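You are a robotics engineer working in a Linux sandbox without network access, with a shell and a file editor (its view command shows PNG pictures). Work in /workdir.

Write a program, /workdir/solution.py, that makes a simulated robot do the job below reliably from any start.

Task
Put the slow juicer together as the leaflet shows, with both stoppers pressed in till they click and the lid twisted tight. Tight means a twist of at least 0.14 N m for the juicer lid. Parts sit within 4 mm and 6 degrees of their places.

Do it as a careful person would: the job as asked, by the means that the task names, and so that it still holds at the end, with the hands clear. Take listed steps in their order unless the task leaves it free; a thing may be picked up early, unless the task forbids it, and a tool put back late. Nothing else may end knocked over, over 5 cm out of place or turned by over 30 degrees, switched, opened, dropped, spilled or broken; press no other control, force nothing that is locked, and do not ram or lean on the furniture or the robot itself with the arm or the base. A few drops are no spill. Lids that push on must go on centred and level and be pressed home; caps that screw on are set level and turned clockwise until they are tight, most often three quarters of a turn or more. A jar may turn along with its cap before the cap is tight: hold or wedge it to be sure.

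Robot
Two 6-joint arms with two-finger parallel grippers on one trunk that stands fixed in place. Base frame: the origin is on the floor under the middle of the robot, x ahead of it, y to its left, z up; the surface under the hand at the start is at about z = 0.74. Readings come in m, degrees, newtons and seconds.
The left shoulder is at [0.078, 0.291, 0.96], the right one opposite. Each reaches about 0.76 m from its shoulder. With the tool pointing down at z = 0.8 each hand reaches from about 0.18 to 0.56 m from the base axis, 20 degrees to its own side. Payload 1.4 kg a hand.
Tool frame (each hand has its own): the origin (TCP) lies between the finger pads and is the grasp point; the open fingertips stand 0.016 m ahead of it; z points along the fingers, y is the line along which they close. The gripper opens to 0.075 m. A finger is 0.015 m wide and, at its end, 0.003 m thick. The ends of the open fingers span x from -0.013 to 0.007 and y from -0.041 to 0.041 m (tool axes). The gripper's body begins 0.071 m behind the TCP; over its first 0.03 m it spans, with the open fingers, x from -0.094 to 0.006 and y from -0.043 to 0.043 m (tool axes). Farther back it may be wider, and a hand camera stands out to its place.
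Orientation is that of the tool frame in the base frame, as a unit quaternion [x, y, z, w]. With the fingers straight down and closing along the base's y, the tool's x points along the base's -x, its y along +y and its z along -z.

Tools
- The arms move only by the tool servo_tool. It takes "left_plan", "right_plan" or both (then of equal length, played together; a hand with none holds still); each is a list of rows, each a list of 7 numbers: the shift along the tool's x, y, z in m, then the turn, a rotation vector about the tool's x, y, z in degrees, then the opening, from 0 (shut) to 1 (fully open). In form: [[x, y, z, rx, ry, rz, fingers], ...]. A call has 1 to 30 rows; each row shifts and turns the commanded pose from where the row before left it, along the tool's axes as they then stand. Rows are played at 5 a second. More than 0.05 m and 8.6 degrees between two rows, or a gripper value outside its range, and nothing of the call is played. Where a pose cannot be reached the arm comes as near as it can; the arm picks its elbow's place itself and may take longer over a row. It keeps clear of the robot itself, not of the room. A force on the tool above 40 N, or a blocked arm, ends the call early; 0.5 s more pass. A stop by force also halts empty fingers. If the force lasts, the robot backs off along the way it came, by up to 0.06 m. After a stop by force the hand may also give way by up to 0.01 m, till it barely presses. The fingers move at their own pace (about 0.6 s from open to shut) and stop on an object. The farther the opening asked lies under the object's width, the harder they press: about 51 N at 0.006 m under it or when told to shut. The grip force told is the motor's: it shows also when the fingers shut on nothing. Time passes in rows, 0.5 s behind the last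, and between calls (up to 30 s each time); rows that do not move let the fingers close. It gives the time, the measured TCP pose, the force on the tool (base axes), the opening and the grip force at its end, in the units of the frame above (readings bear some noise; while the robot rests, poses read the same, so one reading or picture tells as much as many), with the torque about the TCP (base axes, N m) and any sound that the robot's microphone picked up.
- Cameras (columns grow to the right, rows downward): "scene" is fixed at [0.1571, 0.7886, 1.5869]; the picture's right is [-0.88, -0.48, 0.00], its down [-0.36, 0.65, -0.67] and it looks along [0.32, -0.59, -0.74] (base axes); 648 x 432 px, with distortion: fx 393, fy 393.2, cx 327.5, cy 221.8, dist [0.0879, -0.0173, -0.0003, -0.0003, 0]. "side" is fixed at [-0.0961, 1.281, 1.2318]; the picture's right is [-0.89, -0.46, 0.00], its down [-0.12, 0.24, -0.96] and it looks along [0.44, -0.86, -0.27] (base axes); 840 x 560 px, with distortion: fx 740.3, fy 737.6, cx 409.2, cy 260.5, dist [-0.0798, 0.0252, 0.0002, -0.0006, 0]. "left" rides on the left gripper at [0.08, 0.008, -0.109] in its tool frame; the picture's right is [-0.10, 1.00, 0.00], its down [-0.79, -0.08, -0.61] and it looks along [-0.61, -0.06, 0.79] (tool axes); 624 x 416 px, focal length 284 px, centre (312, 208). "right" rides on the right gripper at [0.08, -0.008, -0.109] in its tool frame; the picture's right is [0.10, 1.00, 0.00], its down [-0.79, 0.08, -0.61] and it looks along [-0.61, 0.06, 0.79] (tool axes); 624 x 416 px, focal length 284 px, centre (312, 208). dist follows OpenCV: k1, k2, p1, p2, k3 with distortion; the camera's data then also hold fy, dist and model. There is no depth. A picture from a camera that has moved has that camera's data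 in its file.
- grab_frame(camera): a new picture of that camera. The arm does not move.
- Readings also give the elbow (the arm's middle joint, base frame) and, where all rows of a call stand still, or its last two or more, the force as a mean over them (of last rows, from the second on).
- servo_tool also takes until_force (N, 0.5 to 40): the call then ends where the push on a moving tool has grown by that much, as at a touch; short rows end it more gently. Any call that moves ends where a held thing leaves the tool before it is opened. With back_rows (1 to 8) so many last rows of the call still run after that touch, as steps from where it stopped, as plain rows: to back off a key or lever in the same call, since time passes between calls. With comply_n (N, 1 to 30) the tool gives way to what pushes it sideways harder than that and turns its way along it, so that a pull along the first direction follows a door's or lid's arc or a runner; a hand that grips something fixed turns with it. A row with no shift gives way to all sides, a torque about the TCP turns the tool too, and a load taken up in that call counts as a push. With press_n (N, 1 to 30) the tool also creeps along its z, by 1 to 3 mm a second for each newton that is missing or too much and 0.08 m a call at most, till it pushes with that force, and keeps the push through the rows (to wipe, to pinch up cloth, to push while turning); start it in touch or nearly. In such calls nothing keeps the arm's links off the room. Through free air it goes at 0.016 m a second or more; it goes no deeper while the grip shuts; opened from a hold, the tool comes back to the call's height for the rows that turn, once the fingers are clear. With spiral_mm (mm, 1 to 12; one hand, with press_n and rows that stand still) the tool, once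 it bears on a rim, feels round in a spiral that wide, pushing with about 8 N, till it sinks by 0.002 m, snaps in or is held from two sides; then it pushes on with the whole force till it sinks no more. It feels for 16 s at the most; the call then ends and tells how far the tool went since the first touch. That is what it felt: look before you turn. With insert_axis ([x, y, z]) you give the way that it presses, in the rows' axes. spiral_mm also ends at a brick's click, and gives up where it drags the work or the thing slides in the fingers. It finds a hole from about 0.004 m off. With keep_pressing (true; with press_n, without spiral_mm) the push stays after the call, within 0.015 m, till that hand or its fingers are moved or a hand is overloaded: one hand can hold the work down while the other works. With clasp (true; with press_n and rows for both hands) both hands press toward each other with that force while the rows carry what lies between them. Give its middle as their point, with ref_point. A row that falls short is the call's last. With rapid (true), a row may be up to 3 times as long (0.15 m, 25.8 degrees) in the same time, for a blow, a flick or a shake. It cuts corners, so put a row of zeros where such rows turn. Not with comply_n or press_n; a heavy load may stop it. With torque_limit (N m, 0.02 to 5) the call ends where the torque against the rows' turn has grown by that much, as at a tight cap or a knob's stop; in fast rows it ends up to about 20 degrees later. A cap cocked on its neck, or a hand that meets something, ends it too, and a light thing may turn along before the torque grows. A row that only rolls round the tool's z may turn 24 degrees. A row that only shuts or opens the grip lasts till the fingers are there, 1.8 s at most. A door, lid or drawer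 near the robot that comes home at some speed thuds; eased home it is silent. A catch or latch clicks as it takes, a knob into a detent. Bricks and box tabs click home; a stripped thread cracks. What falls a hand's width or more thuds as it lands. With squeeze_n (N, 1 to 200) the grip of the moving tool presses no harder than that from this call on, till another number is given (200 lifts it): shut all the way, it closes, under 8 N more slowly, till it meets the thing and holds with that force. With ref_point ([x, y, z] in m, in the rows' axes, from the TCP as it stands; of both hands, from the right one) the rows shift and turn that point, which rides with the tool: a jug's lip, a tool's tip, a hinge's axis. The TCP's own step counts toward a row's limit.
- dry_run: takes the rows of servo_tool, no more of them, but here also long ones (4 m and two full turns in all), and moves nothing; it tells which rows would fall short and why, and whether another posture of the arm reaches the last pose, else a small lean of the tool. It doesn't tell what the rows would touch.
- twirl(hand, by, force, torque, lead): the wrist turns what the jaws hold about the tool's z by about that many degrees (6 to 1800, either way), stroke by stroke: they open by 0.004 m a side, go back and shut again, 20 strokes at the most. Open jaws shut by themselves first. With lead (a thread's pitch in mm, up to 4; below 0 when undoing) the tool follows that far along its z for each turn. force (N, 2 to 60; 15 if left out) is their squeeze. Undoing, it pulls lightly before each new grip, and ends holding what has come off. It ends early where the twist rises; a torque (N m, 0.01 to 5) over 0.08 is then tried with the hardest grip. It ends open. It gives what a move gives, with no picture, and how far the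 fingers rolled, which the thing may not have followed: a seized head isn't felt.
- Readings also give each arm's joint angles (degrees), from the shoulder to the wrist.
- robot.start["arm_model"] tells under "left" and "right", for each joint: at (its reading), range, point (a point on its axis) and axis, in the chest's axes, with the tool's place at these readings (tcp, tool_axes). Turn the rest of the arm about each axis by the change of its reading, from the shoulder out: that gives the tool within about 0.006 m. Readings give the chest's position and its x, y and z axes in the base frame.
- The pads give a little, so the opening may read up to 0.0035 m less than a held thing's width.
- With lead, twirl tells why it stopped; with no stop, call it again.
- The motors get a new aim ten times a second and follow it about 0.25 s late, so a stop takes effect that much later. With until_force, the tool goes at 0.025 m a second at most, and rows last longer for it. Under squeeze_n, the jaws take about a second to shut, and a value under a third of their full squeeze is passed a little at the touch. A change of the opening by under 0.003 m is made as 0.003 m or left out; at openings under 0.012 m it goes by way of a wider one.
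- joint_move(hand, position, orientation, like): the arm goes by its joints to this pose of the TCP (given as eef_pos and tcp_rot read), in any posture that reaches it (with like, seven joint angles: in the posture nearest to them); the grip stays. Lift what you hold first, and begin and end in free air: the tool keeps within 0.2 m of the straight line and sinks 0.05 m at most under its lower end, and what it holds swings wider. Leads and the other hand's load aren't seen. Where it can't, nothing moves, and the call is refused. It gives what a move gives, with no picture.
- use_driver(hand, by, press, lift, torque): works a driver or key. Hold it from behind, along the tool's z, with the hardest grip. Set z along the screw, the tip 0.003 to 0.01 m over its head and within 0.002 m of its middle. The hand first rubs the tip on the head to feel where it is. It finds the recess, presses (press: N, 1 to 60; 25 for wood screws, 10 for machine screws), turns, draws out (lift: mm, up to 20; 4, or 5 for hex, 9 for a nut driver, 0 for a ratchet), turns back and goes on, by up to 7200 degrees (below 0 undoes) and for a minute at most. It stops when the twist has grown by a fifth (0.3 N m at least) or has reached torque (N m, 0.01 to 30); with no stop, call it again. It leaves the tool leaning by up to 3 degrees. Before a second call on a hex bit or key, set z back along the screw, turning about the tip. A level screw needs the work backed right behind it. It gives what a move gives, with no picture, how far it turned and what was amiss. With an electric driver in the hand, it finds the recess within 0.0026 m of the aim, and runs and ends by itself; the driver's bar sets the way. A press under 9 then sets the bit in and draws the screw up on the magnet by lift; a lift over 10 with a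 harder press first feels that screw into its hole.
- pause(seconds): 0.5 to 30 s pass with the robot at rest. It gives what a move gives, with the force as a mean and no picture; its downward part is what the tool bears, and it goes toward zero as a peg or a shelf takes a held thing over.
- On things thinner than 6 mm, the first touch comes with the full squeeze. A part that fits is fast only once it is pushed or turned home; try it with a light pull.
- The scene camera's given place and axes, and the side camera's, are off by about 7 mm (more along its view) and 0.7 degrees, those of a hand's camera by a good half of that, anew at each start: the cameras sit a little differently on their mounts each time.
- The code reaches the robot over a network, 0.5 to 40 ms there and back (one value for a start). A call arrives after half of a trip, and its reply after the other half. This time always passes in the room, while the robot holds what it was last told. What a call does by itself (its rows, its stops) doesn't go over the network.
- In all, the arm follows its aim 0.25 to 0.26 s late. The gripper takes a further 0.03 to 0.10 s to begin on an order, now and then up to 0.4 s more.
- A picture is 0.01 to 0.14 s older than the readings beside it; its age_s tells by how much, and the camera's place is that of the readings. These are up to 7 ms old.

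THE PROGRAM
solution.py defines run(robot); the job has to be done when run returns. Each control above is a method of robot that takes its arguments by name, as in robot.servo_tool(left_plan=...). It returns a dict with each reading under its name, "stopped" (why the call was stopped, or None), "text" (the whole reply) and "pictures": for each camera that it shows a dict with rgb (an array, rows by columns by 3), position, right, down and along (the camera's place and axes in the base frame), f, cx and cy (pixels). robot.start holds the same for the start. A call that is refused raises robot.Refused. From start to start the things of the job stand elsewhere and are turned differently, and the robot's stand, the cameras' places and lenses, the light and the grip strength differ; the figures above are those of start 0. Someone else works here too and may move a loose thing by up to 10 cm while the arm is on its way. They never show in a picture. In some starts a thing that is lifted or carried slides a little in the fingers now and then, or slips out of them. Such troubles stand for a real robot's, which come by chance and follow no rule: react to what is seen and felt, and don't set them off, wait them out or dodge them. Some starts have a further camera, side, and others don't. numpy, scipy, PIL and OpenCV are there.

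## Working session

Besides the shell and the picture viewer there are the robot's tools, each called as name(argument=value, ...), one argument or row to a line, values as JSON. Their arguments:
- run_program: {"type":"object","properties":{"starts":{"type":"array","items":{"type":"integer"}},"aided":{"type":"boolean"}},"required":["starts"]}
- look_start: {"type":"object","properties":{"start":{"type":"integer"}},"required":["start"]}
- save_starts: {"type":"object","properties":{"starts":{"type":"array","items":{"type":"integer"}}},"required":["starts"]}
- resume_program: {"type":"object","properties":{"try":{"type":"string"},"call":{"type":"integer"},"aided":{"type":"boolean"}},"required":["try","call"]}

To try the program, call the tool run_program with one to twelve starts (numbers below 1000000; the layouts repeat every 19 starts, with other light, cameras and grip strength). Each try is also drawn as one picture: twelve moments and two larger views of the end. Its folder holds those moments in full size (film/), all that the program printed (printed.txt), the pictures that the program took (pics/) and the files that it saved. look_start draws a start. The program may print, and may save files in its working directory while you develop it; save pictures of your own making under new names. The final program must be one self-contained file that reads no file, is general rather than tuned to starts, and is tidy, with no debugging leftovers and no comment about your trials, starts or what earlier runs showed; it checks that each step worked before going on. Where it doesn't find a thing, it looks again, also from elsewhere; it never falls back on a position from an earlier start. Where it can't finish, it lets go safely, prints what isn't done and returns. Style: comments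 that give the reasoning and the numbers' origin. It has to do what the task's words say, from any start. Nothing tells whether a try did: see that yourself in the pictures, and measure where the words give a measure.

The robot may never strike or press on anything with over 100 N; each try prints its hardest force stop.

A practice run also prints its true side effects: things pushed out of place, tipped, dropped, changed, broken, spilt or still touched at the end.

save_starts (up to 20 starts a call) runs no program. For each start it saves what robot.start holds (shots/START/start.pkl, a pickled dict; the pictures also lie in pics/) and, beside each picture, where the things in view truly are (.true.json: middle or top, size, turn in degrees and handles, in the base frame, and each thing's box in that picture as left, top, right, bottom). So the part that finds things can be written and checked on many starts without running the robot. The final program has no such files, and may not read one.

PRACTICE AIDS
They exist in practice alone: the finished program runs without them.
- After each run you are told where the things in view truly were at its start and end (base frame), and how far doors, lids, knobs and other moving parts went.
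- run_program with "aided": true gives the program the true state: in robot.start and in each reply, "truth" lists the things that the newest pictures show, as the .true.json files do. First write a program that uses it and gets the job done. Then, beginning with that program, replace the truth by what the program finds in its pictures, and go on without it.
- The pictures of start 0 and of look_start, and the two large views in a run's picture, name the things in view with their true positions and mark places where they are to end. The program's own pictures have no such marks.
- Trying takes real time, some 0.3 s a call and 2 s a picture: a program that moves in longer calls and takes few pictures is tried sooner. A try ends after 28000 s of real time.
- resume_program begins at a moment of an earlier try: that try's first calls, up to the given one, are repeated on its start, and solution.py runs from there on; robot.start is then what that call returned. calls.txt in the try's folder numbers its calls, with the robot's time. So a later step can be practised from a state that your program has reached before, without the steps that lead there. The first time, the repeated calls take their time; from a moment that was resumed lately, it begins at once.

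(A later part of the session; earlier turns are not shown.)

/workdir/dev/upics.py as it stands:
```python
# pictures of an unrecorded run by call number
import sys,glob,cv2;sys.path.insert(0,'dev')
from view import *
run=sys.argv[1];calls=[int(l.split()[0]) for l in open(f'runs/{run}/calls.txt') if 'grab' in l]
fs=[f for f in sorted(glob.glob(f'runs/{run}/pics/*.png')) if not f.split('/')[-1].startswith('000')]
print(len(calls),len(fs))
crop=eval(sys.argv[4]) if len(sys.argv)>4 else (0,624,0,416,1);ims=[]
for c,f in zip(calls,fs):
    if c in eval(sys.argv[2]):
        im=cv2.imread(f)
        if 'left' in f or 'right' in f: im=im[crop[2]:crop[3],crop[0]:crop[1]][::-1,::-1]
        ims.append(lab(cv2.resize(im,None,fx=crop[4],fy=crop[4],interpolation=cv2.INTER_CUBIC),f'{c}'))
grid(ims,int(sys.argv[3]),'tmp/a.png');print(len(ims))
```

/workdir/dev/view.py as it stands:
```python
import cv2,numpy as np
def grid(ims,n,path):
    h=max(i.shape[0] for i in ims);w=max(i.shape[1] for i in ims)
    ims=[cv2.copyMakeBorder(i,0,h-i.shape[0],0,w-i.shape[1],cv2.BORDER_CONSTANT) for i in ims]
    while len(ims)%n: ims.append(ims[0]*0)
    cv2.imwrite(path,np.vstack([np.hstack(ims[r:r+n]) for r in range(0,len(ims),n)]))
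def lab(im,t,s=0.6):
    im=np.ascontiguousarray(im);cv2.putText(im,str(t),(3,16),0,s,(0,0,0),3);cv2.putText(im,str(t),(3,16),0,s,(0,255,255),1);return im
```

View /workdir/tmp/a.png

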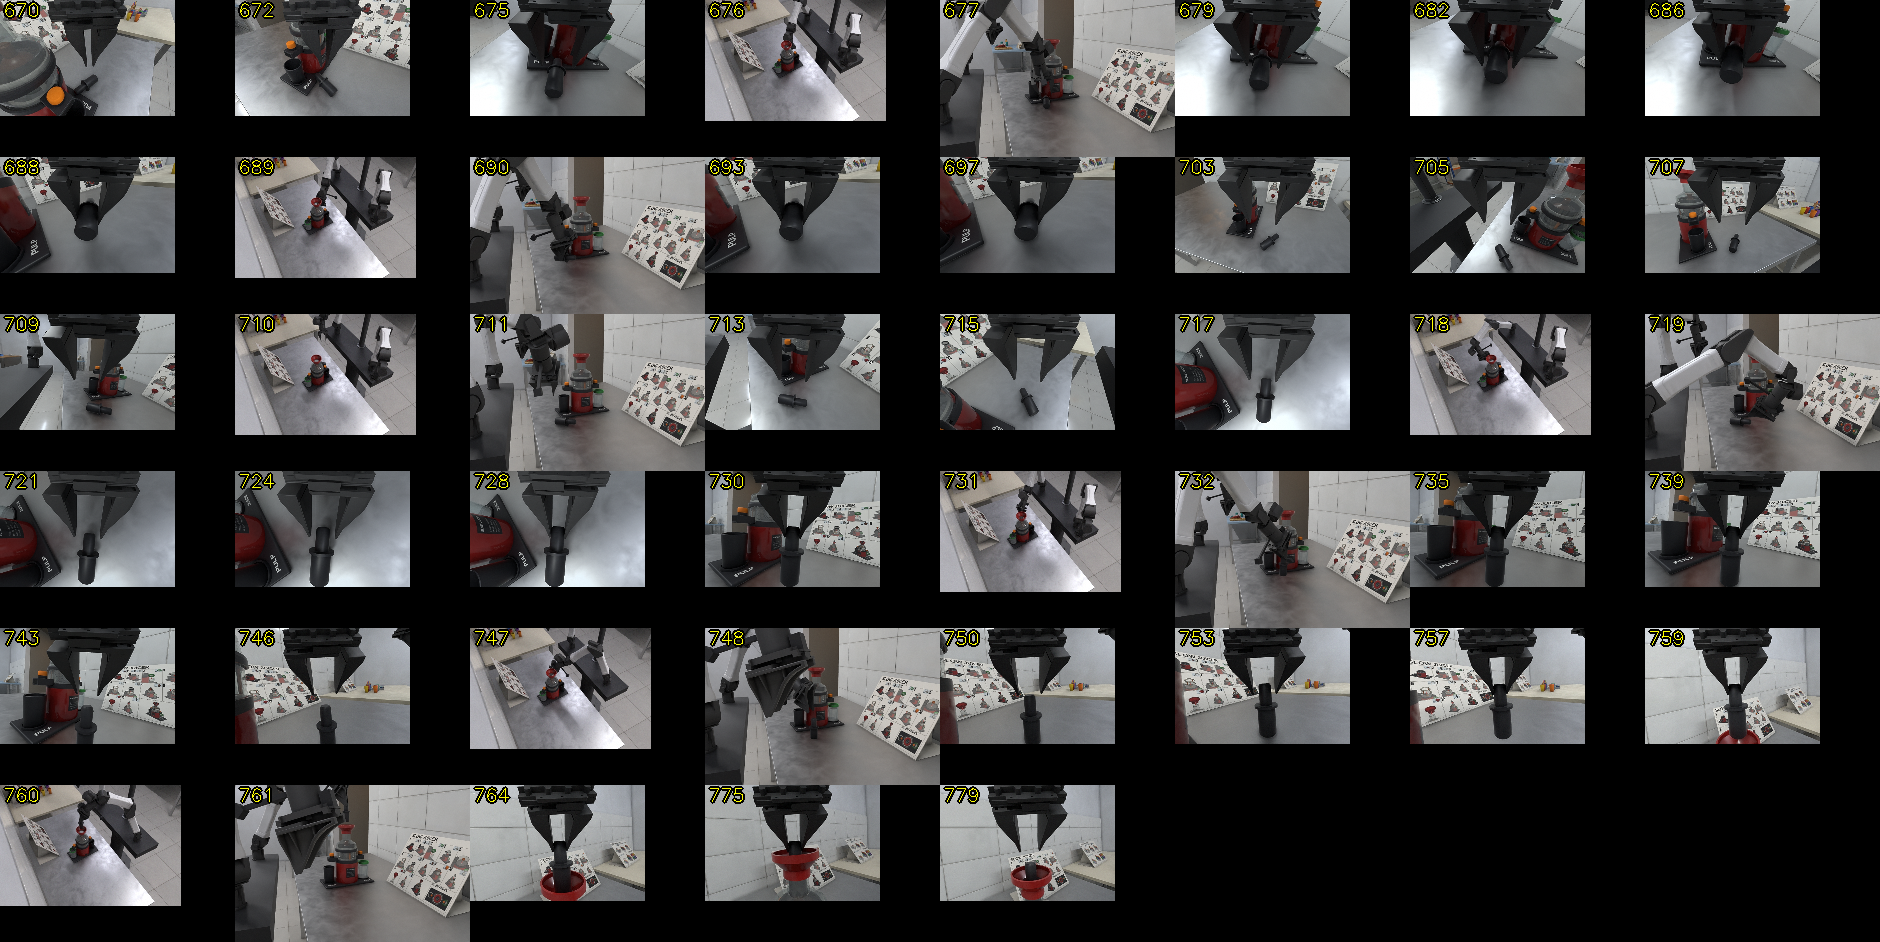

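```bash
cd /workdir && python3 dev/upics.py 079_start267 "range(610,672)" 7 "(0,624,0,416,0.28)"
```

```text
298 298
25
```

View /workdir/tmp/a.png

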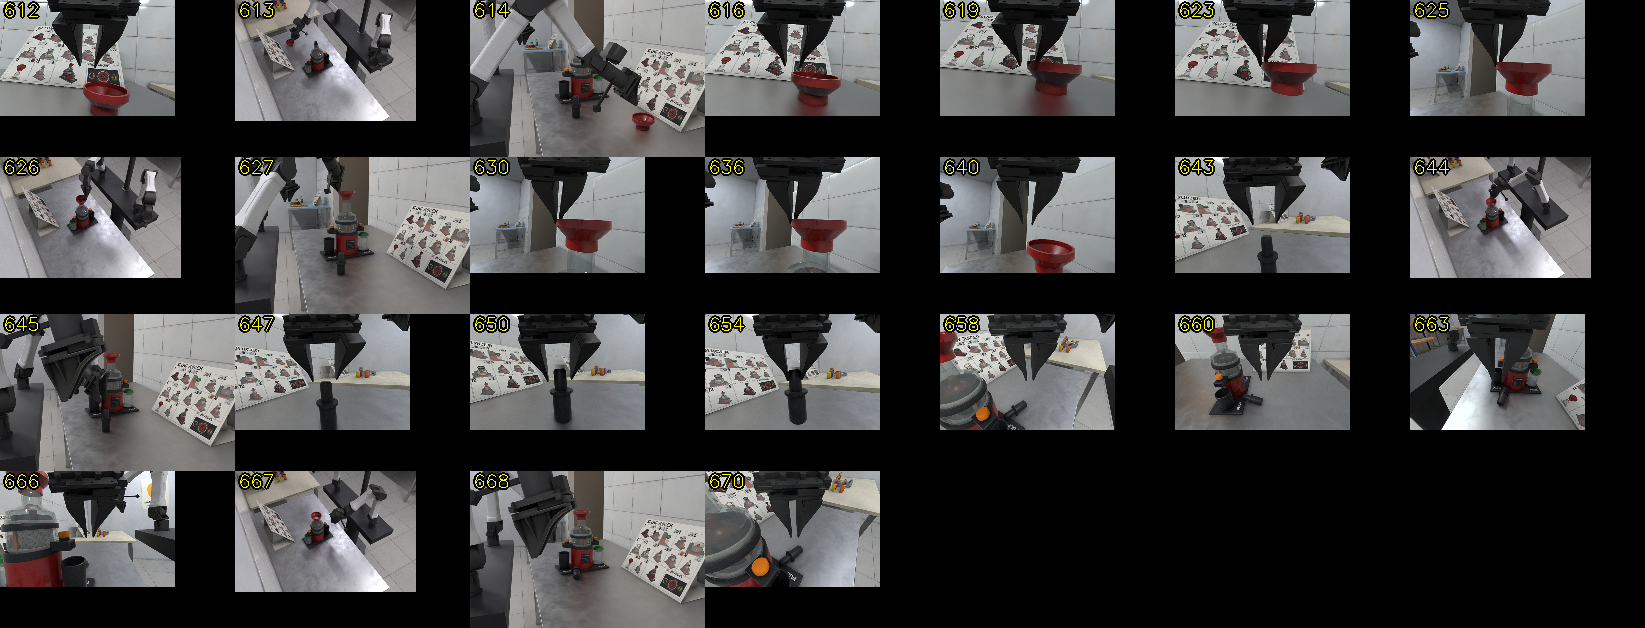

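```bash
cd /workdir && cat > dev/seq.py <<'E'
import sys,glob
for run in sys.argv[1:]:
    calls=[int(l.split()[0]) for l in open(f'{run}/calls.txt') if 'grab' in l]
    fs=[f for f in sorted(glob.glob(f'{run}/pics/*.png'),key=lambda f:int(f.split('/')[-1].split('_')[0])) if not f.split('/')[-1].startswith('000')]
    s='';
    for c,f in zip(calls,fs):
        n=f.split('_')[-1][:-4]
        if n=='scene': s+=f' |{c} '
        elif n!='side': s+=n[0]
    print(run[5:],s,'\n')
E
python3 dev/seq.py runs/078_* runs/079_*; sed -n 1,200p src/h_look.py
```

```text
078_start260  |3 llllllllrrrrrrrrr |42 rrrrrrl |80 llll |93 lllr |110 rrrr |123 rrrrrr |142 rrrr |155 rrrl |171 llll |184 llll |199 llll |213 lllr |235 rrrr |249 rrrl |265 llll |278 llll |301 lllll |315 llll |338 llll |351 llll |370 llll |383 llllll |406 llll |419 llr |437 rrrr |450 rrrrrrr |483 rrrr |496 rrrrr |554 rrrr |567 rrrr |584 rrrr |597 rrr 

078_start261  |3 llllllllrrrrrrrrl |41 llll |54 lllr |70  |72 lrrrrr |87 rrrrrl |108 llll |121 llll |135 llll |150 llll |170 llll |183 llll |206 lllll |220 llll |243 llll |256 llll |275 llll |288 lllll |313 llll |326 llr |344 rrrr |357 rrl |377 llll |391 lllr |444 rrrr |457 rrrl |475 llll |488 lll 

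078_start262  |3 llllllllrrrrrrrrl |41 llll |54 lllr |70 rrrrlrl |117 llll |130 lllr |146 rrrrrr |166 rrr |174 rrrr |187 rrrrrl |207 llll |220 llll |235 llll |248 llll |263 llll |276 lllr |296 lrr |302 rrrr |315 rrrl |339 lllll |353 llll |377 llll |390 llll |409 llll |422 llllr |445 rrrr |458 rrr |477 rrrr |490 rrl |507 llll |520 lllr |571 rrrr |584 rrrr |601 rrrr |614 rrr 

078_start263  |3 llllllllrrrrrrrrr |41 rrrr |54 rrrl |72 llll |86 llllll |105 llll |118 llll |133 llll |146 llll |166 llll |179 llll |202 lllll |216 llll |239 llll |252 llll |272 llll |285 lllll |307 llll |320 lll |338 llll |351 lll |368 llll |381 lllr |432 rrrr |445 rrrl |461 llll |474 llll |491 llll |504 lll 

078_start264  |3 llllllllrrrrrrrrl |42 llll |55 lllr |71 rrrr |84 rrrrrr |103 rrrr |116 rrrl |132 llll |147 llll |162 llll |175 lllr |196 rrrr |209 rrrr |232 rrrrr |246 rrrl |270 llll |283 lllr |303 lrrrrr |316 rrr |324 rrrr |337 rrrrr |358 rrrr |372 rrr |389 rrrr |402 rrr |420 rrrr |433 rrrr |483 rrrr |496 rrrr |513 rrrr |526 rrr 

078_start265  |3 llllllllrrrrrrrrl |41 lrl |47 llll |60 lllr |76  |78 lr |82 lrrrrr |98 rrrrrr |117  |119 lrrrrr |134 rrrl |150 llll |164 lllr |185 rrrr |198  |200 lrrrrl |218  |220 lrllll |235 llll |258 lllll |272 llll |295 llll |308 llll |327 llll |340 lllll |360 llll |373 lll |391 llll |405 lll |423 llll |436 lllr |487 rrrrrr |507 rrr |515 rrrr |528 rrrl |546 llll |559 lll 

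079_start266  |3 llllllllrrrrrrrrl |41 llll |54 lllr |70 rrrr |83 rrrrrr |102 rrrr |115  |117 lrrrrl |135 llll |148 llll |167 llll |180 llll |203 lllll |217 llll |241 llll |254 llll |273 llll |286 lllll |308 llll |322 llr |340 rrrr |353 rrl |372 llll |385 lllr |435 rrrr |448 rrrl |464 llll |477 llll |493 llll |506 lll 

079_start267  |3 llllllllrrrrrrrrr |41 rrrr |55 rrrr |71 rrrr |85 rrrr |101 rrrrlrl |136 llll |149 llll |165 llll |179  |181 lrlllllr |203 rrrr |216 rrrl |232 llll |245 llll |259 llll |272 llll |288 llll |301 llll |321 lrllll |334 lll |342 llll |356 llll |379 lllll |393 llll |416 llll |429 llll |448 llll |461 lllll |484 llll |497 lll |516 lllll |530 lllll |549 llll |562 lllr |613 rrrr |626 rrrl |644 lllllrl |667 llr |676 rrrr |689 rrrrrr |710 rrr |718 rrrr |731 rrrl |747 llll |760 lll 

079_start268  |3 llllllllrrrrrrrrrrr |45 rrrr |59 rrrr |74 rrrr |87  |89 lrrrrrrr |110 rrrr |123  |125 lrrrrl |143 llll |156 lllr |177 rrrr |190 rrrr |205 rrrr |218 rrrl |243 lllll |257 llll |280 llll |293 llll |312 llll |325 llllr |351 rrrrr |365 rrrrr |384 rrrr |397 rrr |415 rrrr |428 rrrr |477 lrr |483 rrrr |496 rrrr |513 rrrr |526 rrr 

079_start269  |3 llllllllrrrrrrrrl |42 lllllll |72 lrr |80 rrrr |96 rrrr |111 rrrr |124 rrrrrl |144 llll |157 llllll |176 llll |189 llll |204 llll |217 llll |237 llll |250 llll |273 lllll |287 llll |310 llll |323 llll |342 llll |355 lllllr |382 rrrr |395 rrl |413 llll |426 llr |445 rrrr |458 rrrrrrr |524 rrrr |537 rrrl |556 llll |569 lll 

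079_start270  |3 llllllllrrrrrrrrl |41 llll |54 lllr |71 rrrr |84 rrrrrr |103 rrrr |116 rrrl |132 llll |145 llll |164 llll |177 llll |201 lllll |215 llll |238 llll |251 lllr |271 rrrr |284 rrrrl |311 llll |325 llr |343 rrrr |356 rrr |375 rrrr |388 rrrrr |444 rrrr |457 rrrr |474 rrrr |487 rrr 

079_start271  |3 llllllllrrrrrrrrl |41 llll |54 lllr |70 rrrr |84 rrrrll |104 llll |117 llll |131 llll |146 llll |161 llll |174 lllr |195 rrrr |209 rrrl |226 llll |239 llll |262 lllll |276 llll |299 llll |312 llll |331 llll |344 lllll |365 llll |378 lll |396 lllll |411 lllll |431 llll |444 lllr |497 rrrr |510 rrrr |527 rrrr |542 rrr 


# ---------------------------------------------------------------------------
# Looking round.
# ---------------------------------------------------------------------------

# Poses of the left hand (x, y, z, heading, tilt) from which its camera sees its half of the table from several
# sides; the right hand's are their mirror images. All are at the start's height, well over the parts.
SURVEY = [(0.22, 0.18, 1.01, 10, 10), (0.28, 0.12, 1.0, 50, -5), (0.25, 0.34, 1.01, 30, 5),
          (0.3, 0.36, 1.0, -65, 0), (0.24, 0.47, 1.01, -30, 20), (0.4, 0.4, 1.01, -30, 25),
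          (0.46, 0.25, 1.03, 10, 25), (0.46, 0.1, 1.05, -20, 28)]
# Bold things are sought first: they calibrate the arms, and what they explain can't mislead the later searches.
SEARCH_ORDER = ["base", "hopper", "screen", "pulp cup", "pusher", "auger", "sieve", "lid", "pulp stopper",
                "juice stopper", "seal", "cage", "bowl", "leaflet", "juice cup"]
SURE = 0.42  # fit quality: the right part gives 0.45 to 0.7, a similar one in its place up to 0.4


def go_to(hand, *pose):
    goal = hand.posture(*pose)
    if hand.length(hand.q, goal) > 0.03:
        hand.travel(goal)


def room_views(world):
    return [world.view(name) for name in world.room_cameras]


def look_round(part, pose, distance, count):
    """Yields pictures from different sides of where the part may be, taken with an empty hand from about that far."""
    world, target, options = part.world, apply(pose, part.shape.ball()[0]), []
    grids = np.meshgrid(HEADINGS, np.arange(-10, 51, 10) * DEG, distance * np.array([1, 1.3, 1.7]))
    heading, tilt, far = (grid.ravel() for grid in grids)
    tools = tool_at(*target, heading, tilt) @ shift(0.33 * far - 0.044, 0, -far)  # between fingertips and picture's rim
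    for hand in world.arms:
        (q, room), eyes = hand.joints_for(tools), (tools @ hand.mount)[:, :3, 3]
        costs = far / distance + abs(tilt - 10 * DEG) + 0.5 * hand.length(hand.q, q)
        costs += 2 * world.hidden(apply(pose, (0, 0, part.shape.height)), eyes, part)
        usable = np.flatnonzero(room > 3 * DEG)
        for i in usable[hand.clearance(q[usable], hand.opening, later=True) > 0.025] if len(usable) else ():
            options.append([costs[i], hand, q[i], unit(eyes[i] - target)])
    for _ in range(count if options else 0):
        _, hand, q, side = min(options, key=lambda option: option[0])
        for option in options:
            option[0] += 3 * np.exp(-norm(option[3] - side) / 0.3) + 0.3 * (option[1] is not hand)
        try:
            go_to(hand.other, *PARKED)
            hand.travel(q)
        except Trouble:
            continue
        yield world.view(hand.name)


def tour(world):
    """Pictures of the whole table from all cameras."""
    for hand in world.arms:
        hand.opening = 4 * MM  # nearly shut, the fingers hide least
        go_to(hand, *PARKED)
    views = room_views(world)
    for hand in world.arms:
        for pose in SURVEY:
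            with suppress(Trouble):
                go_to(hand, *pose)
                views.append(world.view(hand.name))
        go_to(hand, *PARKED)
    return views


def studied(world, views):
    for view in views:
        world.study(view)
        yield view


def tell_way_up(cage, views):
    """The cage fits nearly as well upside down, as its rings differ by 5 mm only. So both ways are tried alike."""
    views = views + list(studied(cage.world, look_round(cage, cage.pose(), 0.17, 2)))
    flipped = cage.pose() @ shift(z=cage.shape.height) @ turn(X, np.pi)
    find(cage, views, [(0, cage.pose()), (0, flipped)], 0)


def seek(part, views, area, fallen=False, guesses=()):
    """Looks again for a part that isn't known: closer at the likeliest places, each time content with less.

    Shadows and the table's edges can outvote it, so in one round many more places are tried."""
    world, views = part.world, list(views)
    for needed, count in (SURE, 5), (0.37, 40), (0.32, 5):
        for _, pose in likely_poses(part, views, area, fallen)[:1 if needed == SURE else 2]:
            views += studied(world, look_round(part, pose, 0.17, 2))
        if find(part, views, likely_poses(part, views, area, fallen, count) + list(guesses), needed):
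            if fallen and part.name == "cage":
                tell_way_up(part, views)
            return
        if area is not WHOLE_TABLE:
            area = WHOLE_TABLE
            views += studied(world, tour(world))
    raise Trouble(f"the {part.name} is nowhere to be seen")


def survey(world):
    for hand in world.arms:
        world.fit_fingers(world.view(hand.name, world.robot.start["pictures"][hand.name]))
    views, parts = tour(world), [world.parts[name] for name in SEARCH_ORDER]
    for part in parts:
        if not find(part, views, likely_poses(part, views, WHOLE_TABLE), SURE) and part is world.base:
            seek(part, views, WHOLE_TABLE)
    for part in parts:
        if part.step and not part.known and not find(part, views, likely_poses(part, views, WHOLE_TABLE), SURE):
            seek(part, views, WHOLE_TABLE)
    world.table = footprint(np.vstack([apply(part.pose(), part.shape.skin) for part in parts if part.step]))


def around(part):
    return part.pose()[:2, 3] + [[-0.16], [0.16]]  # a part is moved by 10 cm at the most, and few roll farther


def spotted(part):
    """Tries to find a part that may have been moved without moving an arm, as it may be right by a hand."""
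    world, missed, part.known = part.world, part.missed, False
    views = room_views(world) + [world.view(hand.name) for hand in world.arms]
    found = find(part, views, likely_poses(part, views, around(part)) + [(0.5, part.pose())], SURE)
    part.known, part.missed = True, 0 if found else missed
    return found


def relocate(part):
    """Looks all round for a part that has been moved or dropped. Both hands have to be empty."""
    world, last, part.known = part.world, part.pose(), False
    for hand in world.arms:
        with suppress(Trouble):
            hand.back_off(TABLE + 0.15 - hand.pose()[Z, 3])
    # It may have stayed where it was, or have fallen or sunk onto its seat.
    over_seat, guesses = part.step and norm(offset_of(part)[:2]) < 0.03, [(0.5, last)]
    if part.step:
        guesses += [(0.5, seat_of(part))] + [(0.5, raised(last, -offset_of(part)[Z]))] * bool(over_seat)
    views = list(studied(world, look_round(part, last if over_seat else shift(*last[:2, 3], TABLE), 0.22, 4)))
    seek(part, views + room_views(world), around(part), part.step is not None, guesses)


def moved_parts(world):
    """Finds anew what the room cameras miss on the table. Returns the parts that have gone elsewhere."""
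    for view in room_views(world):
        world.study(view)
    moved = []
    for part in world.known_parts():
        if part.missed and part.parent is None:
            before, empty_handed = part.pose(), not any(hand.load for hand in world.arms)
            if not spotted(part) and part.missed > 2 and empty_handed and not part.hard_to_see:
                relocate(part)
                part.hard_to_see = norm((part.pose() - before)[:3, 3]) < 0.01
                raise Trouble(f"the {part.name} had to be looked for")
            moved += [part] * bool(norm((part.pose() - before)[:3, 3]) > 0.01)
    return moved


def check_table(hand):
    """Someone may move a loose thing while an arm is on its way. If it is the base or near the hand, plans are off."""
    for part in moved_parts(hand.world):
        if part is hand.world.base or norm((part.pose() - hand.pose())[:2, 3]) < 0.15 + part.shape.radius:
            raise Trouble(f"the {part.name} has been moved")
```

```bash
cd /workdir && rm -rf tmp/src_ctx17_start && cp -r src tmp/src_ctx17_start && cat src/e_xfind.py && cat dev/t48.py dev/t50.py dev/t92.py && ls tmp/cases | wc -l
```

```text
# ---------------------------------------------------------------------------
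# Finding a thing anywhere on the table.
# ---------------------------------------------------------------------------

WHOLE_TABLE = np.array([(0.1, -0.75), (0.95, 0.75)])  # a little more than the arms can reach


def explained(world, view, paints=range(len(PAINT))):
    """The pixels that show the robot, or a known thing in one of these paints."""
    size, rows, columns = 4, *view.covered.shape
    pixels = np.stack(np.meshgrid(np.arange(1.5, columns, size), np.arange(1.5, rows, size)), -1)
    rays = unit(np.dstack([(pixels - view.centre) / view.f, np.ones(pixels.shape[:2])]))
    depth, paint, *_ = cast_scene(world.scene(view), rays.reshape(-1, 3)).T
    known = (np.isfinite(depth) & np.isin(paint, paints)).reshape(rays.shape[:2])
    known = cv2.resize(known.astype(np.uint8), (columns, rows), interpolation=cv2.INTER_NEAREST)
    return cv2.dilate(known | view.covered | view.own_hand, np.ones((5, 5), np.uint8)) > 0


def unexplained(world, view):
    """The picture's colours and edge strength where it shows nothing known, and an image that is 1 there."""
    free = np.float32(~explained(world, view))
    edge = sum(np.sum(slope ** 2, 2) for slope in view.slope(1.0))
    edge /= edge + 9 * np.median(edge)  # half strength at three times the picture's grain
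    return np.dstack([view.colour, edge]) * free[..., None], free


def expected(shape, pose, points, eyes, blur):
    """What the eyes would see toward these points, on average, if the shape stood at that pose."""
    total = 0
    for eye in apply(inv(pose), eyes):
        rays = unit(apply(inv(pose), points.reshape(-1, 3)) - eye)
        rims, _, paints = shape.outline(eye, blur)
        off = np.full(len(rays), np.inf)
        if CLEAR in paints:
            off = cKDTree(unit(rims[paints == CLEAR] - eye)).query(rays)[0] * norm(eye)
        total += np.c_[PAINT[shape.cast(eye, rays)[:, 1].astype(int)], np.exp(-0.5 * (off / blur) ** 2)]
    return (total / len(eyes)).astype(np.float32).reshape(*points.shape[:-1], 4)


def candidates(world, shape, views, area, stance, yaws, count):
    """The likeliest poses of a thing on the table, each with a vote from 0 to 1.

    All pictures are laid onto a few level planes and averaged. What truly is there stays sharp in that
    average and the rest smears out, so it can be matched with the same average made from the shape."""
    body = apply(stance, shape.skin)
    radius = norm(body[:, :2], axis=1).max()
    cell = np.clip(radius / 12, 2.5 * MM, 10 * MM)
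    levels = np.linspace(2 * MM, min(body[:, Z].max() - 1 * MM, 0.085), 4)
    reach = int(radius / cell) + 4

    def planes(xs, ys):
        return np.stack(np.meshgrid(levels, xs, ys, indexing="ij"), -1)[..., [1, 2, 0]]

    places = planes(*(np.arange(low - reach * cell, high + reach * cell, cell) for low, high in area.T))
    places = (places + [0, 0, TABLE]).astype(np.float32)
    total, weight, eyes = 0, 0, []
    for view in views:
        camera = world.camera(view)
        eyes.append(camera[:3, 3] - [*area.mean(0), TABLE])
        pixels = view.pixels(apply(inv(camera).astype(np.float32), places)).reshape(-1, places.shape[2], 2)
        features, free = unexplained(world, view)
        total, weight = total + view.at(features, pixels), weight + view.at(free, pixels)
    # One picture's worth of bare table goes in too, so that a place seen by few counts for less.
    seen = ((total + 0.5 * np.float32([*PAINT[GREY], 0.2])) / (weight[..., None] + 0.5)).reshape(*places.shape[:-1], 4)
    # Shadows make brightness less sure than colour, most of all for a white thing. Clear plastic shows by its edges.
    paints = {cone[5] for cone in shape.cones}
    gains, channels = np.float32([0.3 if WHITE in paints else 0.6, 1, 1, 0.12]), 4 if CLEAR in paints else 3
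    seen, window, votes = (seen * gains)[..., :channels], planes(*[np.arange(-reach, reach + 1) * cell] * 2), []
    for yaw in yaws:
        pose = turn(Z, yaw) @ stance
        model = (expected(shape, pose, window, np.array(eyes[::len(eyes) // 5 + 1]), cell) * gains)[..., :channels]
        near = shape.distance(apply(inv(pose), window.reshape(-1, 3))).reshape(window.shape[:-1]) < 4 * cell
        alike = apart = 0
        for plane, pattern, mask in zip(seen, model, near.any(0, keepdims=True).astype(np.float32).repeat(4, 0)):
            pattern = (pattern - np.average(pattern.reshape(-1, channels), 0, mask.ravel())) * mask[..., None]
            alike += sum(cv2.filter2D(plane[..., k], -1, pattern[..., k]) for k in range(channels))
            apart += (np.sum(pattern ** 2) + cv2.filter2D(np.sum(plane ** 2, 2), -1, mask)
                      - np.sum(cv2.filter2D(plane, -1, mask) ** 2, 2) / mask.sum())
        votes.append(2 * alike / apart)
    yaws, votes = yaws[np.argmax(votes, 0)], np.max(votes, 0)
    found, spots = [], places[0, ..., :2]
    votes[np.any((spots < area[0]) | (spots > area[1]), -1)] = -1
    for _ in range(count):
        best = np.unravel_index(votes.argmax(), votes.shape)
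        found.append((votes[best], shift(*spots[best], TABLE) @ turn(Z, yaws[best]) @ stance))
        votes[norm(spots - spots[best], axis=-1) < max(0.6 * radius, 0.02)] = -1
    return found


def likeness(world, view, paint):
    """How much each pixel looks like that paint, from 0 to 1."""
    def hue(colour):
        return np.concatenate([0.12 * np.log(colour[..., :1] + 0.05), colour[..., 1:] / (colour[..., :1] + 0.1)], -1)

    seen = hue(cv2.GaussianBlur(view.colour, (0, 0), 1)) - hue(PAINT[GREY])
    wanted = hue(PAINT[paint]) - hue(PAINT[GREY])
    if paint == BLACK:
        share = seen @ wanted / (wanted @ wanted) - 3 * norm(seen[..., 1:], axis=2)
    else:  # against the surroundings, as the table mirrors more colour than clear plastic has
        coarse = cv2.medianBlur(cv2.resize(seen.astype(np.float32), (16, 11), interpolation=cv2.INTER_AREA), 5)
        share = (seen - cv2.resize(coarse, seen.shape[1::-1]))[..., 1:] @ wanted[1:] / (wanted[1:] @ wanted[1:])
    share = np.clip(2 * share - 0.5, 0, 1)
    # A known thing may hide the part, and one of a similar paint tells nothing either way.
    similar = explained(world, view, (RED, BROWN, BLACK, MESH) if paint == BLACK else (RED, BROWN, ORANGE))
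    return np.float32(np.select([similar, explained(world, view)], [0.3 + 0.2 * share, 0.3 + 0.7 * share], share))


def by_colour(part, views, area):
    """Poses, turned any way, in which a part of one colour lies within patches of that colour in all pictures."""
    shape, random, middle = part.shape, np.random.default_rng(0), part.shape.ball()[0]
    maps = [(view, inv(part.world.camera(view)), likeness(part.world, view, shape.cones[0][5])) for view in views]
    skin = random.permutation(shape.skin)[:100] - middle

    def cover(points):
        return np.mean([view.at(image, view.pixels(apply(eye, points)), 0.3).mean(1) for view, eye, image in maps], 0)

    def above_table(poses):
        return raised(poses, np.maximum(TABLE - apply(poses, skin)[..., Z].min(1), 0))

    # It may lie on the table or on top of another thing.
    spots = np.stack(np.meshgrid(*(np.arange(*span, 0.01) for span in area.T), TABLE), -1).reshape(-1, 3)
    overhead = np.array([*area.mean(0), 10])
    depth = part.world.depth(overhead, spots, part)
    hit = np.isfinite(depth)
    spots = np.vstack([spots, overhead + unit(spots[hit] - overhead) * depth[hit, None]]) + middle
    spot = spots[cover(spots[:, None] + 0.6 * skin[:20]).argmax()]
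    # Many random turns each climb to their own best, in ever smaller steps; the worst drop out on the way.
    poses = above_table(shift(*spot) @ nudge(np.c_[np.zeros((60, 3)), Rotation.random(60, 0).as_rotvec()]))
    for scale in 0.8 ** np.arange(14):
        steps = scale * random.normal(size=(40, 6)) * np.repeat([0.3 * shape.radius, 15 * DEG], 3)
        steps[0] = 0
        tried = above_table((poses[:, None] @ nudge(steps)).reshape(-1, 4, 4))
        votes = cover(apply(tried, skin))
        best = votes.reshape(-1, len(steps)).argmax(1) + len(steps) * np.arange(len(poses))
        best = best[np.argsort(-votes[best])[:-3]]
        poses = tried[best]
    return [(vote, pose @ shift(*-middle)) for k, (vote, pose) in enumerate(zip(votes[best], poses))
            if np.all(poses[:k, :3, Z] @ pose[:3, Z] < np.cos(30 * DEG))]


def likely_poses(part, views, area, fallen=False, count=5):
    """The best candidates for a part that stands or, if it may have fallen, lies or leans in any way."""
    def best(options):
        # The seal is the same either way up, so its top is taken to be the side that faces up and toward the robot.
        options = [(vote, pose) for vote, pose in options
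                   if part.name != "seal" or pose[:3, Z] @ ([0, 0, 2] - pose[:3, 3]) > 0]
        options.sort(key=lambda option: -option[0])
        return [option for option in options[:count] if option[0] > 0.93 ** count * options[0][0]]

    world, shape = part.world, part.shape
    options = best(candidates(world, shape, views, area, shape.stance, shape.yaws, count))
    if fallen:
        options += [(vote, raised(pose, 5 * MM)) for vote, pose in options[:3]]  # with one side on the 10 mm tray
        options += best(chain(*(candidates(world, shape, views, area, stance, np.arange(0, 360, 15) * DEG, count)
                                for stance in shape.falls)))
        if not shape.boxes and len({cone[5] for cone in shape.cones}) == 1:
            options += best(by_colour(part, views, area))
    return sorted(options, key=lambda option: -option[0])


def lettering(world, views, side):
    """How bright the tray is where PULP and JUICE would be printed if they were on this side."""
    x, y = np.meshgrid(np.r_[-116:-80:4, 82:118:4], side * np.arange(42, 54, 3))
    points, light = np.c_[x.ravel(), y.ravel(), np.full(x.size, 10)] * MM, []
    for view in views:
        seen = apply(inv(world.camera(view)) @ world.base.pose(), points)
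        free = view.shows(seen) & (cast_scene(world.scene(view), unit(seen))[:, 0] > norm(seen, axis=1) - 5 * MM)
        light += list(view.at(view.colour, view.pixels(seen))[free, 0])
    return np.median(light) if light else 0


def find(part, views, options, needed):
    """Tries each (vote, pose) by fitting the part's edges there in all pictures, and keeps the best."""
    world, part.known, last = part.world, False, part.pose()
    before, matches = (world.state, world.covariance, part.rest, part.parent, part.play), []
    for vote, pose in options:
        # The nearest pictures go first. The base has to start with the room cameras, as the arms still err.
        if part is not world.base:
            views = sorted(views, key=lambda view: norm(world.camera(view)[:3, 3] - pose[:3, 3]))
        standing = norm(pose[Z, :3] - part.shape.stance[Z, :3]) < 0.6 * DEG and abs(pose[Z, 3] - TABLE) < 0.6 * MM
        across = 3 + 0.06 * part.shape.radius / MM
        # Off the table top the lean is in doubt. A poor first picture can mislead a wide search, so a narrow one too.
        doubts = [spread(across, 0.15, 0.15, 8)] if standing else [spread(across, across, lean, 8) for lean in (1, 8)]
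        play = STANDING if standing else LYING
        for doubt, yaw in product(doubts, (0, np.pi) if part.name == "bowl" else (0,)):
            world.state, world.covariance = (np.copy(array) for array in before[:2])
            part.put(pose @ turn(Z, yaw), doubt, play=play)
            fits = [world.fit_part(view, part) for view in views]
            support = np.sqrt([fit.support for fit in fits])
            quality = support @ [fit.quality for fit in fits] / (support.sum() + 5)
            sunk = TABLE - apply(part.pose(), part.shape.skin)[:, Z].min()
            quality -= 0.03 * max(sunk / MM - 2, 0)  # true fits lie 2 mm under the table top at the most
            if quality > needed:
                matches.append((quality + 0.3 * vote, (world.state, world.covariance, part.rest, None, play)))
    _, best = max([(0, before), *matches], key=lambda match: match[0])
    world.state, world.covariance, part.rest, part.parent, part.play = best
    part.known = bool(matches)
    if part.known and part is world.base:
        # Its two ends look alike. At first the lettering tells them apart, later the way it stood before.
        if world.table is None:
            wrong_way = lettering(world, views, 1) > lettering(world, views, -1)
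        else:
            wrong_way = part.pose()[:, X] @ last[:, X] < 0
        if wrong_way:
            part.put(part.pose() @ turn(Z, np.pi), STANDING)
    return part.known
# the search after a drop, on saved cases.  usage: t48.py pattern [nviews] [-v]
import sys,time,glob;from build import load;from replay import *
S=load('aid','rec');np.set_printoptions(precision=2,suppress=True,linewidth=170)
def case(f,count=8):
    d=pickle.load(open(f,'rb'));m=d['mark']
    W=S.World(Fake(d['start']));W.table=m['table'];W.state=m['state'];W.covariance=m['cov'];by={**W.parts,**{a.name:a for a in W.arms},None:None}
    for k,x in m['parts'].items(): vars(W.parts[k]).update(x,parent=by[x['parent']])
    for a in W.arms: x=m['arms'][a.name];vars(a).update(x,load=None);a.read(d['before'])
    part=W.parts[d['name']]
    if f.split('/')[-1]>'04':
        h=max(W.arms,key=lambda h:h.length(h.q,h.posture(*S.PARKED)));part.put(S.shift(*h.pose()[:3,3]),S.IN_HAND)
    part.known=False;views=[];T=None;last=part.pose()
    for n,k,r in d['log']:
        if len(views)>=count: break
        if 'left_eef_pos' in r:
            for h in W.arms: h.read(r)
        ts=[t for t in r.get('truth') or [] if S.NAMES.get(t['name'])==part.name or 'stopper' in t['name'] and 'stopper' in part.name]
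        others=[S.apply(p.pose(),p.shape.ball()[0]) for p in W.known_parts() if 'stopper' in p.name]
        ts=[t for t in ts if 'stopper' not in t['name'] or all(np.linalg.norm(o-t['centre'])>.012 for o in others)]
        if ts: T=ts[0]
        for c,p in r['pictures'].items():
            p=dict(p,rgb=cv2.imdecode(p['rgb'],1));v=W.view(c,p);v.rgb=p['rgb'];W.study(v);views.append(v)
    b=next(t for t in d['start']['truth'] if t['name']=='juicer base')
    return W,part,views,T,last
def err(part,pose,T): return T and '%s lean %.0f/%s'%(np.round((S.apply(pose,part.shape.ball()[0])-T['centre'])*1000).astype(int),S.lean_of(pose)/S.DEG,T['tilt'])
if __name__=='__main__':
  for f in sorted(glob.glob('/workdir/tmp/cases/*%s*'%sys.argv[1])):
    W,part,views,T,last=case(f,int(sys.argv[2]) if len(sys.argv)>2 else 8);t0=time.time()
    opts=S.likely_poses(part,views,S.around(part),True);t1=time.time()
    if '-v' in sys.argv:
        for o in opts:
            st=(W.state.copy(),W.covariance.copy());ok=S.find(part,views,[o],.1)
            fits=[W.fit_part(v,part) for v in views]
            print('    %.2f'%o[0],err(part,o[1],T),'->',err(part,part.pose(),T),'Q%.2f'%getattr(part,'quality',0),' '.join('%.2f/%d'%(f.quality,f.support) for f in fits));W.state,W.covariance=st;part.known=False
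    ok=S.find(part,views,opts,.2)
    print(f[19:-4],ok,err(part,part.pose(),T),'Q%.2f'%getattr(part,'quality',0),len(opts),'opts %.0f+%.0f s'%(t1-t0,time.time()-t1),flush=True)
from t48 import *
globals().update({k:v for k,v in vars(S).items() if not k.startswith('__')})
for pat in sys.argv[1:]:
    W,p,views,T,last=case(glob.glob('/workdir/tmp/cases/*%s*'%pat)[0],26)
    find(p,views,likely_poses(p,views,WHOLE_TABLE,True),.3);line=pat+' lean %.0f'%(lean_of(p.pose())/DEG)
    for q in W.parts.values():
        if not q.known: q.put(shift(2,0,TABLE),STANDING)
    for j in range(4):
        t0=time.time()
        try: c=plan_carry(p)
        except NoWay: line+=' NW';break
        if not np.isfinite(c.cost): line+=' XXX';break
        line+=' %s w%.0f t%.0f/%.0f (%.0fs)'%(c.hand.name[0],c.grip.width*1000,np.arccos(-c.grasp(p)[2,2])/DEG,c.cost,time.time()-t0)
        if c.spot is None: break
        line+='>' if lean_of(c.spot)<.1 else '~';p.put(c.goal(p),STANDING)
    print(line)
from t48 import *
from view import grid,lab
ims=[]
for pat in sys.argv[2:]:
    W,p,views,T,last=case(glob.glob('/workdir/tmp/cases/*%s*'%pat)[0],int(sys.argv[1]));print(pat,last[:3,3],T)
    ims+=[lab(cv2.resize(v.rgb[::-1,::-1,::-1] if v.arm else v.rgb[:,:,::-1],(468,312)),str(i)) for i,v in enumerate(views)]
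grid(ims,4,'/workdir/tmp/a.png')
89
```

```bash
cd /workdir && cat src/g_plan.py
```

```text
# ---------------------------------------------------------------------------
# Choosing hand and grip. The arms are short for this table, so most grips have to be tilted.
# ---------------------------------------------------------------------------

TILTS = np.arange(-30, 86, 5) * DEG
HEADINGS = np.arange(0, 360, 10) * DEG
PAD, PAD_RADIUS = np.array([-2, 0, 9]) * MM, 7.5 * MM  # the largest circle on a fingertip, in tool axes
Grip = namedtuple("Grip", "tool width cost")  # the tool's pose in the part's axes, at heading 0


def has_fallen(part):
    return lean_of(part.pose()) > 20 * DEG


def grips_for(part, tilts=TILTS):
    holds = part.step.holds if part.step else RING_HOLDS
    if has_fallen(part):
        holds = holds + FALLEN_HOLDS.get(part.name, [])
    # After a failure, grips between the grid's angles and dearer ones get their chance.
    grips, random = [], np.random.default_rng(part.failures)
    twist, tip = random.uniform(-1, 1, 2) * [5 * DEG, 2.5 * DEG] * (part.failures > 0)
    for rank, (width, lowest, wall, past) in enumerate(np.array(holds) * MM):
        for offset in sorted({-wall, wall}):
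            for tilt in tilts + tip:
                height = lowest + PAD_RADIUS * (abs(np.cos(tilt)) + abs(np.sin(tilt)))
                if abs(tilt) > 90 * DEG:  # the part's top may be on the table
                    height = min(height, part.shape.height - 11 * MM)
                tool = turn(Z, twist) @ tool_at(past, offset, height, 0, tilt) @ shift(*-PAD)
                # At about 25 degrees the camera has a good view of both the part and what lies below it.
                cost = rank + ((tilt - 25 * DEG) / (40 * DEG)) ** 2
                grips.append(Grip(tool, width, cost + random.uniform(0, min(1.5 * part.failures, 4))))
    return grips


def opening_for(grip, spare):
    return min(grip.width + 2 * spare, FULL_GAP)


def stance_costs(hand, part, pose, grips, rise, spare, any_yaw=False):
    """Cost of taking or leaving the part at this pose, for each grip and heading; infinite where it can't be.

    The hand has to fit there open by spare a side, to back off, and to rise with the part. It had better have
    room to spare, a straight wrist and a camera that sees the part."""
    if part is hand.world.parts["seal"] and pose[Z, 3] > TABLE + 0.1:
        pose = raised(pose, 6 * MM)  # on the last bit down into the bowl, the fingers may brush its rim
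    itself = [] if any_yaw else [(part.shape, pose)]
    costs = np.full((len(grips), len(HEADINGS)), np.inf)
    tools = pose @ turn(Z, HEADINGS) @ np.array([grip.tool for grip in grips])[:, None]
    widths = np.array([grip.width for grip in grips])
    for grip in {grip.width: grip for grip in grips}.values():
        g, h = np.nonzero((widths == grip.width)[:, None] & (hand.joints_for(tools)[1] > 0))
        room, gap = np.full(len(g), np.inf), np.full(len(g), np.inf)
        moves = [(backed_off, distance * MM) for distance in (0, 12, 28, 50)]
        moves += [(raised, height) for height in np.linspace(rise, 0, int(rise / 0.03) + 1, endpoint=False)]
        for move, distance in moves:
            if not len(g):
                break
            q, joint_room = hand.joints_for(move(tools[g, h], distance))
            if move is raised:
                free = hand.clearance(q, grip.width, skip=[part], later=True)
            else:
                free = hand.clearance(q, opening_for(grip, spare), skip=[part], extra=itself, later=True)
            room, gap = np.minimum(room, joint_room), np.minimum(gap, free)
            keep = (room > 0) & (gap > 1 * MM)
            g, h, room, gap = g[keep], h[keep], room[keep], gap[keep]
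        swivel = hand.joints_for(tools[g, h])[0][:, 4:] - [np.pi / 2, 0]
        middle = apply(pose, apply(grip.tool, PAD) * [0, 0, 1])
        blind = hand.world.hidden(middle, (tools[g, h] @ hand.mount)[:, :3, 3], part)
        costs[g, h] = 3 * np.exp(-room / (4 * DEG)) + 6 * np.exp(-gap / (2.5 * MM))
        costs[g, h] += 0.3 * (swivel ** 2).sum(1) + 3 * blind
    return costs


def seat_of(part):
    """The part's final pose. Only base and bowl have a yaw that counts."""
    support = part.world.parts[part.step.support]
    seat = support.pose() @ shift(part.step.x * MM, 0, part.step.z * MM)
    if part.name == "sieve" and support.done:  # it has more play than its cup, and can take up half of that one's
        seat = shift(*-offset_of(support)[:2] / 2) @ seat
    return seat


def offset_of(part):
    """Where the part's foot is from its seat, in the room's axes."""
    return part.pose()[:3, 3] - seat_of(part)[:3, 3]


def lift_for(part):
    """How far the part has to go straight up to be free."""
    offset = offset_of(part)
    return max(0.04, (part.step.over + 15) * MM - offset[Z]) if norm(offset[:2]) < 0.02 else 0.04


def spare_for(part):
    """How far the open fingers stay off a part that they are to take; less where there is little room."""
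    return 5 * MM if norm(offset_of(part)[:2]) < 0.02 else 9 * MM


def stuck(part):
    """Whether the part is centred on its seat and may be partly pushed or screwed on."""
    if lean_of(part.pose()) >= STICKING.get(part.name, 0) * DEG:
        return False
    offset = offset_of(part)
    return norm(offset[:2]) < 4 * MM and offset[Z] < (part.step.rest + 4) * MM


def straightened(part):
    """The pose that the hand goes by. It doesn't copy a stuck part's lean: in the bowl there is no room for that."""
    pose = part.pose()
    return shift(*pose[:3, 3]) @ turn(Z, yaw_of(pose)) if stuck(part) else pose


def free_spots(part, count):
    """Places on the table where the part has room, those first that both hands reach well."""
    world, spots = part.world, []
    taken = [footprint(apply(pose, shape.skin)) for shape, pose in world.things(part)] + world.reserved
    for x in np.arange(0.22, 0.66, 0.02):
        for y in np.arange(-0.56, 0.57, 0.02):
            room = min(-cv2.pointPolygonTest(outline, (x, y), True) for outline in taken) - part.shape.radius
            if room > 12 * MM and cv2.pointPolygonTest(world.table, (x, y), True) > 0.5 * part.shape.radius:
                awkward = sorted(abs(norm(hand.shoulder[:2] - (x, y)) - 0.4) for hand in world.arms)
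                spots.append((awkward[0] + 0.5 * awkward[1] - 2 * min(room, 0.06), x, y))
    chosen = []
    for _, *spot in sorted(spots):
        if len(chosen) < count and all(norm(np.subtract(spot, other)) > 0.05 for other in chosen):
            chosen.append(spot)
    return [shift(*spot, TABLE) @ turn(Z, yaw_of(seat_of(part))) for spot in chosen]


class Carry(namedtuple("Carry", "cost hand grip heading yaw spot aside", defaults=[(0, 0)])):
    """Taking a part at a heading in its own axes, and leaving it turned by yaw on a spot, or else on its seat."""

    def grasp(self, part):
        return straightened(part) @ turn(Z, self.heading) @ self.grip.tool

    def goal(self, part):
        return shift(*self.aside) @ (seat_of(part) if self.spot is None else self.spot) @ turn(Z, self.yaw)

    def height(self, part):
        return part.pose()[Z, 3] - self.goal(part)[Z, 3]

    def tool(self, part, height):
        """The tool's pose that puts the part, as it now lies in the hand, this far over the goal."""
        return raised(self.goal(part), height) @ inv(part.pose()) @ self.hand.pose()


def carries(part, grips, takes, leaves, spot=None):
    """The cheapest carry for each yaw, given each hand's stance costs at the two ends."""
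    best, own = [], np.array([[grip.cost] for grip in grips])
    for k, yaw in enumerate(HEADINGS):
        total = own + np.array(takes) + np.roll(leaves, -k, -1)
        a, g, h = np.unravel_index(total.argmin(), total.shape)
        best.append(Carry(total[a, g, h], part.world.arms[a], grips[g], HEADINGS[h], yaw, spot))
    return best


def cheapest(options):
    if not options:
        raise NoWay("there is no room")
    return min(options, key=lambda option: option.cost)


def seat_costs(part, grips):
    rise = (part.step.over + 15) * MM
    return np.array([stance_costs(hand, part, seat_of(part), grips, rise, 5 * MM) for hand in part.world.arms])


def plan_carry(part):
    """The carry to the seat or, if there is no good one, to a spot from which there is."""
    grips, hands, stride = grips_for(part), part.world.arms, part.step.period // 10
    seat = seat_costs(part, grips)
    here = [stance_costs(hand, part, straightened(part), grips, lift_for(part), spare_for(part)) for hand in hands]
    if part.name in TWISTED:  # the more headings a grip has on the seat, the fewer strokes it takes
        seat += 20 / np.maximum(np.isfinite(seat).sum(-1, keepdims=True) - 1, 0.1)
    # A part that is taken as it lies is less well known in the hand, so it had better be stood on the table first.
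    best = cheapest(carries(part, grips, here, seat + 20 * has_fallen(part))[::stride])
    own = np.array([[grip.cost] for grip in grips])
    second_carry = 3  # what one more carry is worth, in the units of the stance costs
    if stuck(part) or np.isfinite(best.cost) and best.cost < (own + here).min() + (own + seat).min() + second_carry:
        return best
    for spot in free_spots(part, 10):
        there = [stance_costs(hand, part, spot, grips, 0.04, 9 * MM, any_yaw=True) for hand in hands]
        onward = np.array([carry.cost for carry in carries(part, grips, there, seat)])
        for k, carry in enumerate(carries(part, grips, here, there, spot)):
            best = cheapest([best, carry._replace(cost=carry.cost + np.roll(onward, k)[::stride].min() + second_carry)])
    return plan_tumble(part) if has_fallen(part) and np.isinf(best.cost) else best


def plan_tumble(part):
    """For a fallen part that the usual tilts can't set up: a carry that can, or that lays it so that one can."""
    grips, options = grips_for(part, np.arange(-175, 180, 10) * DEG), []

    def costs(pose):
        return np.array([stance_costs(hand, part, pose, grips, 0.04, 9 * MM) for hand in part.world.arms])

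    here, stances = costs(part.pose()), [pose for pose in part.shape.falls if lean_of(pose) < 160 * DEG]
    stances = sorted(stances, key=lean_of)[:2] + [part.shape.level]
    for count, upright in enumerate(free_spots(part, 8) if np.isfinite(here).any() else ()):
        if count > 1 and np.isfinite(cheapest(options).cost):
            break
        standing = costs(upright)
        options += carries(part, grips, here, standing, upright)
        setting_up = np.array([[grip.cost] for grip in grips]) + standing.min(-1, keepdims=True)
        for stance, angle in product(stances, HEADINGS[::6]):
            spot = upright @ turn(Z, angle) @ stance
            there = costs(spot)
            carry = cheapest(carries(part, grips, here, there, spot)[::1 if len(part.shape.yaws) == 1 else 18])
            # From upside down it may take a second such carry.
            again = 30 if lean_of(stance) < lean_of(part.pose()) - 20 * DEG else np.inf
            options.append(carry._replace(cost=carry.cost + min((there + setting_up).min(), again) + 20))
    return cheapest(options)


def plan_aside(part):
    """The carry to any free spot."""
    grips, hands = grips_for(part), part.world.arms
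    here = [stance_costs(hand, part, part.pose(), grips, 0.04, 9 * MM) for hand in hands]
    options = []
    for spot in free_spots(part, 4):
        there = [stance_costs(hand, part, spot, grips, 0.04, 9 * MM, any_yaw=True) for hand in hands]
        options += carries(part, grips, here, there, spot)
    return cheapest(options)


def plan_way_out(part, carry, origin):
    """The carry that leaves a held part on the table, with the grip as it is."""
    grip = carry.grip._replace(tool=inv(part.pose()) @ carry.hand.pose())
    spots = free_spots(part, 10) + [origin] * bool(abs(origin[Z, 3] - TABLE) < 2 * MM and lean_of(origin) < 2 * DEG)
    costs = np.array([stance_costs(carry.hand, part, spot, [grip], 0.04, 5 * MM)[0] for spot in spots])
    if not np.isfinite(costs).any():
        raise NoWay(f"there is no place to put the {part.name} down")
    s, h = np.unravel_index(costs.argmin(), costs.shape)
    return carry._replace(spot=spots[s], yaw=HEADINGS[h])
```

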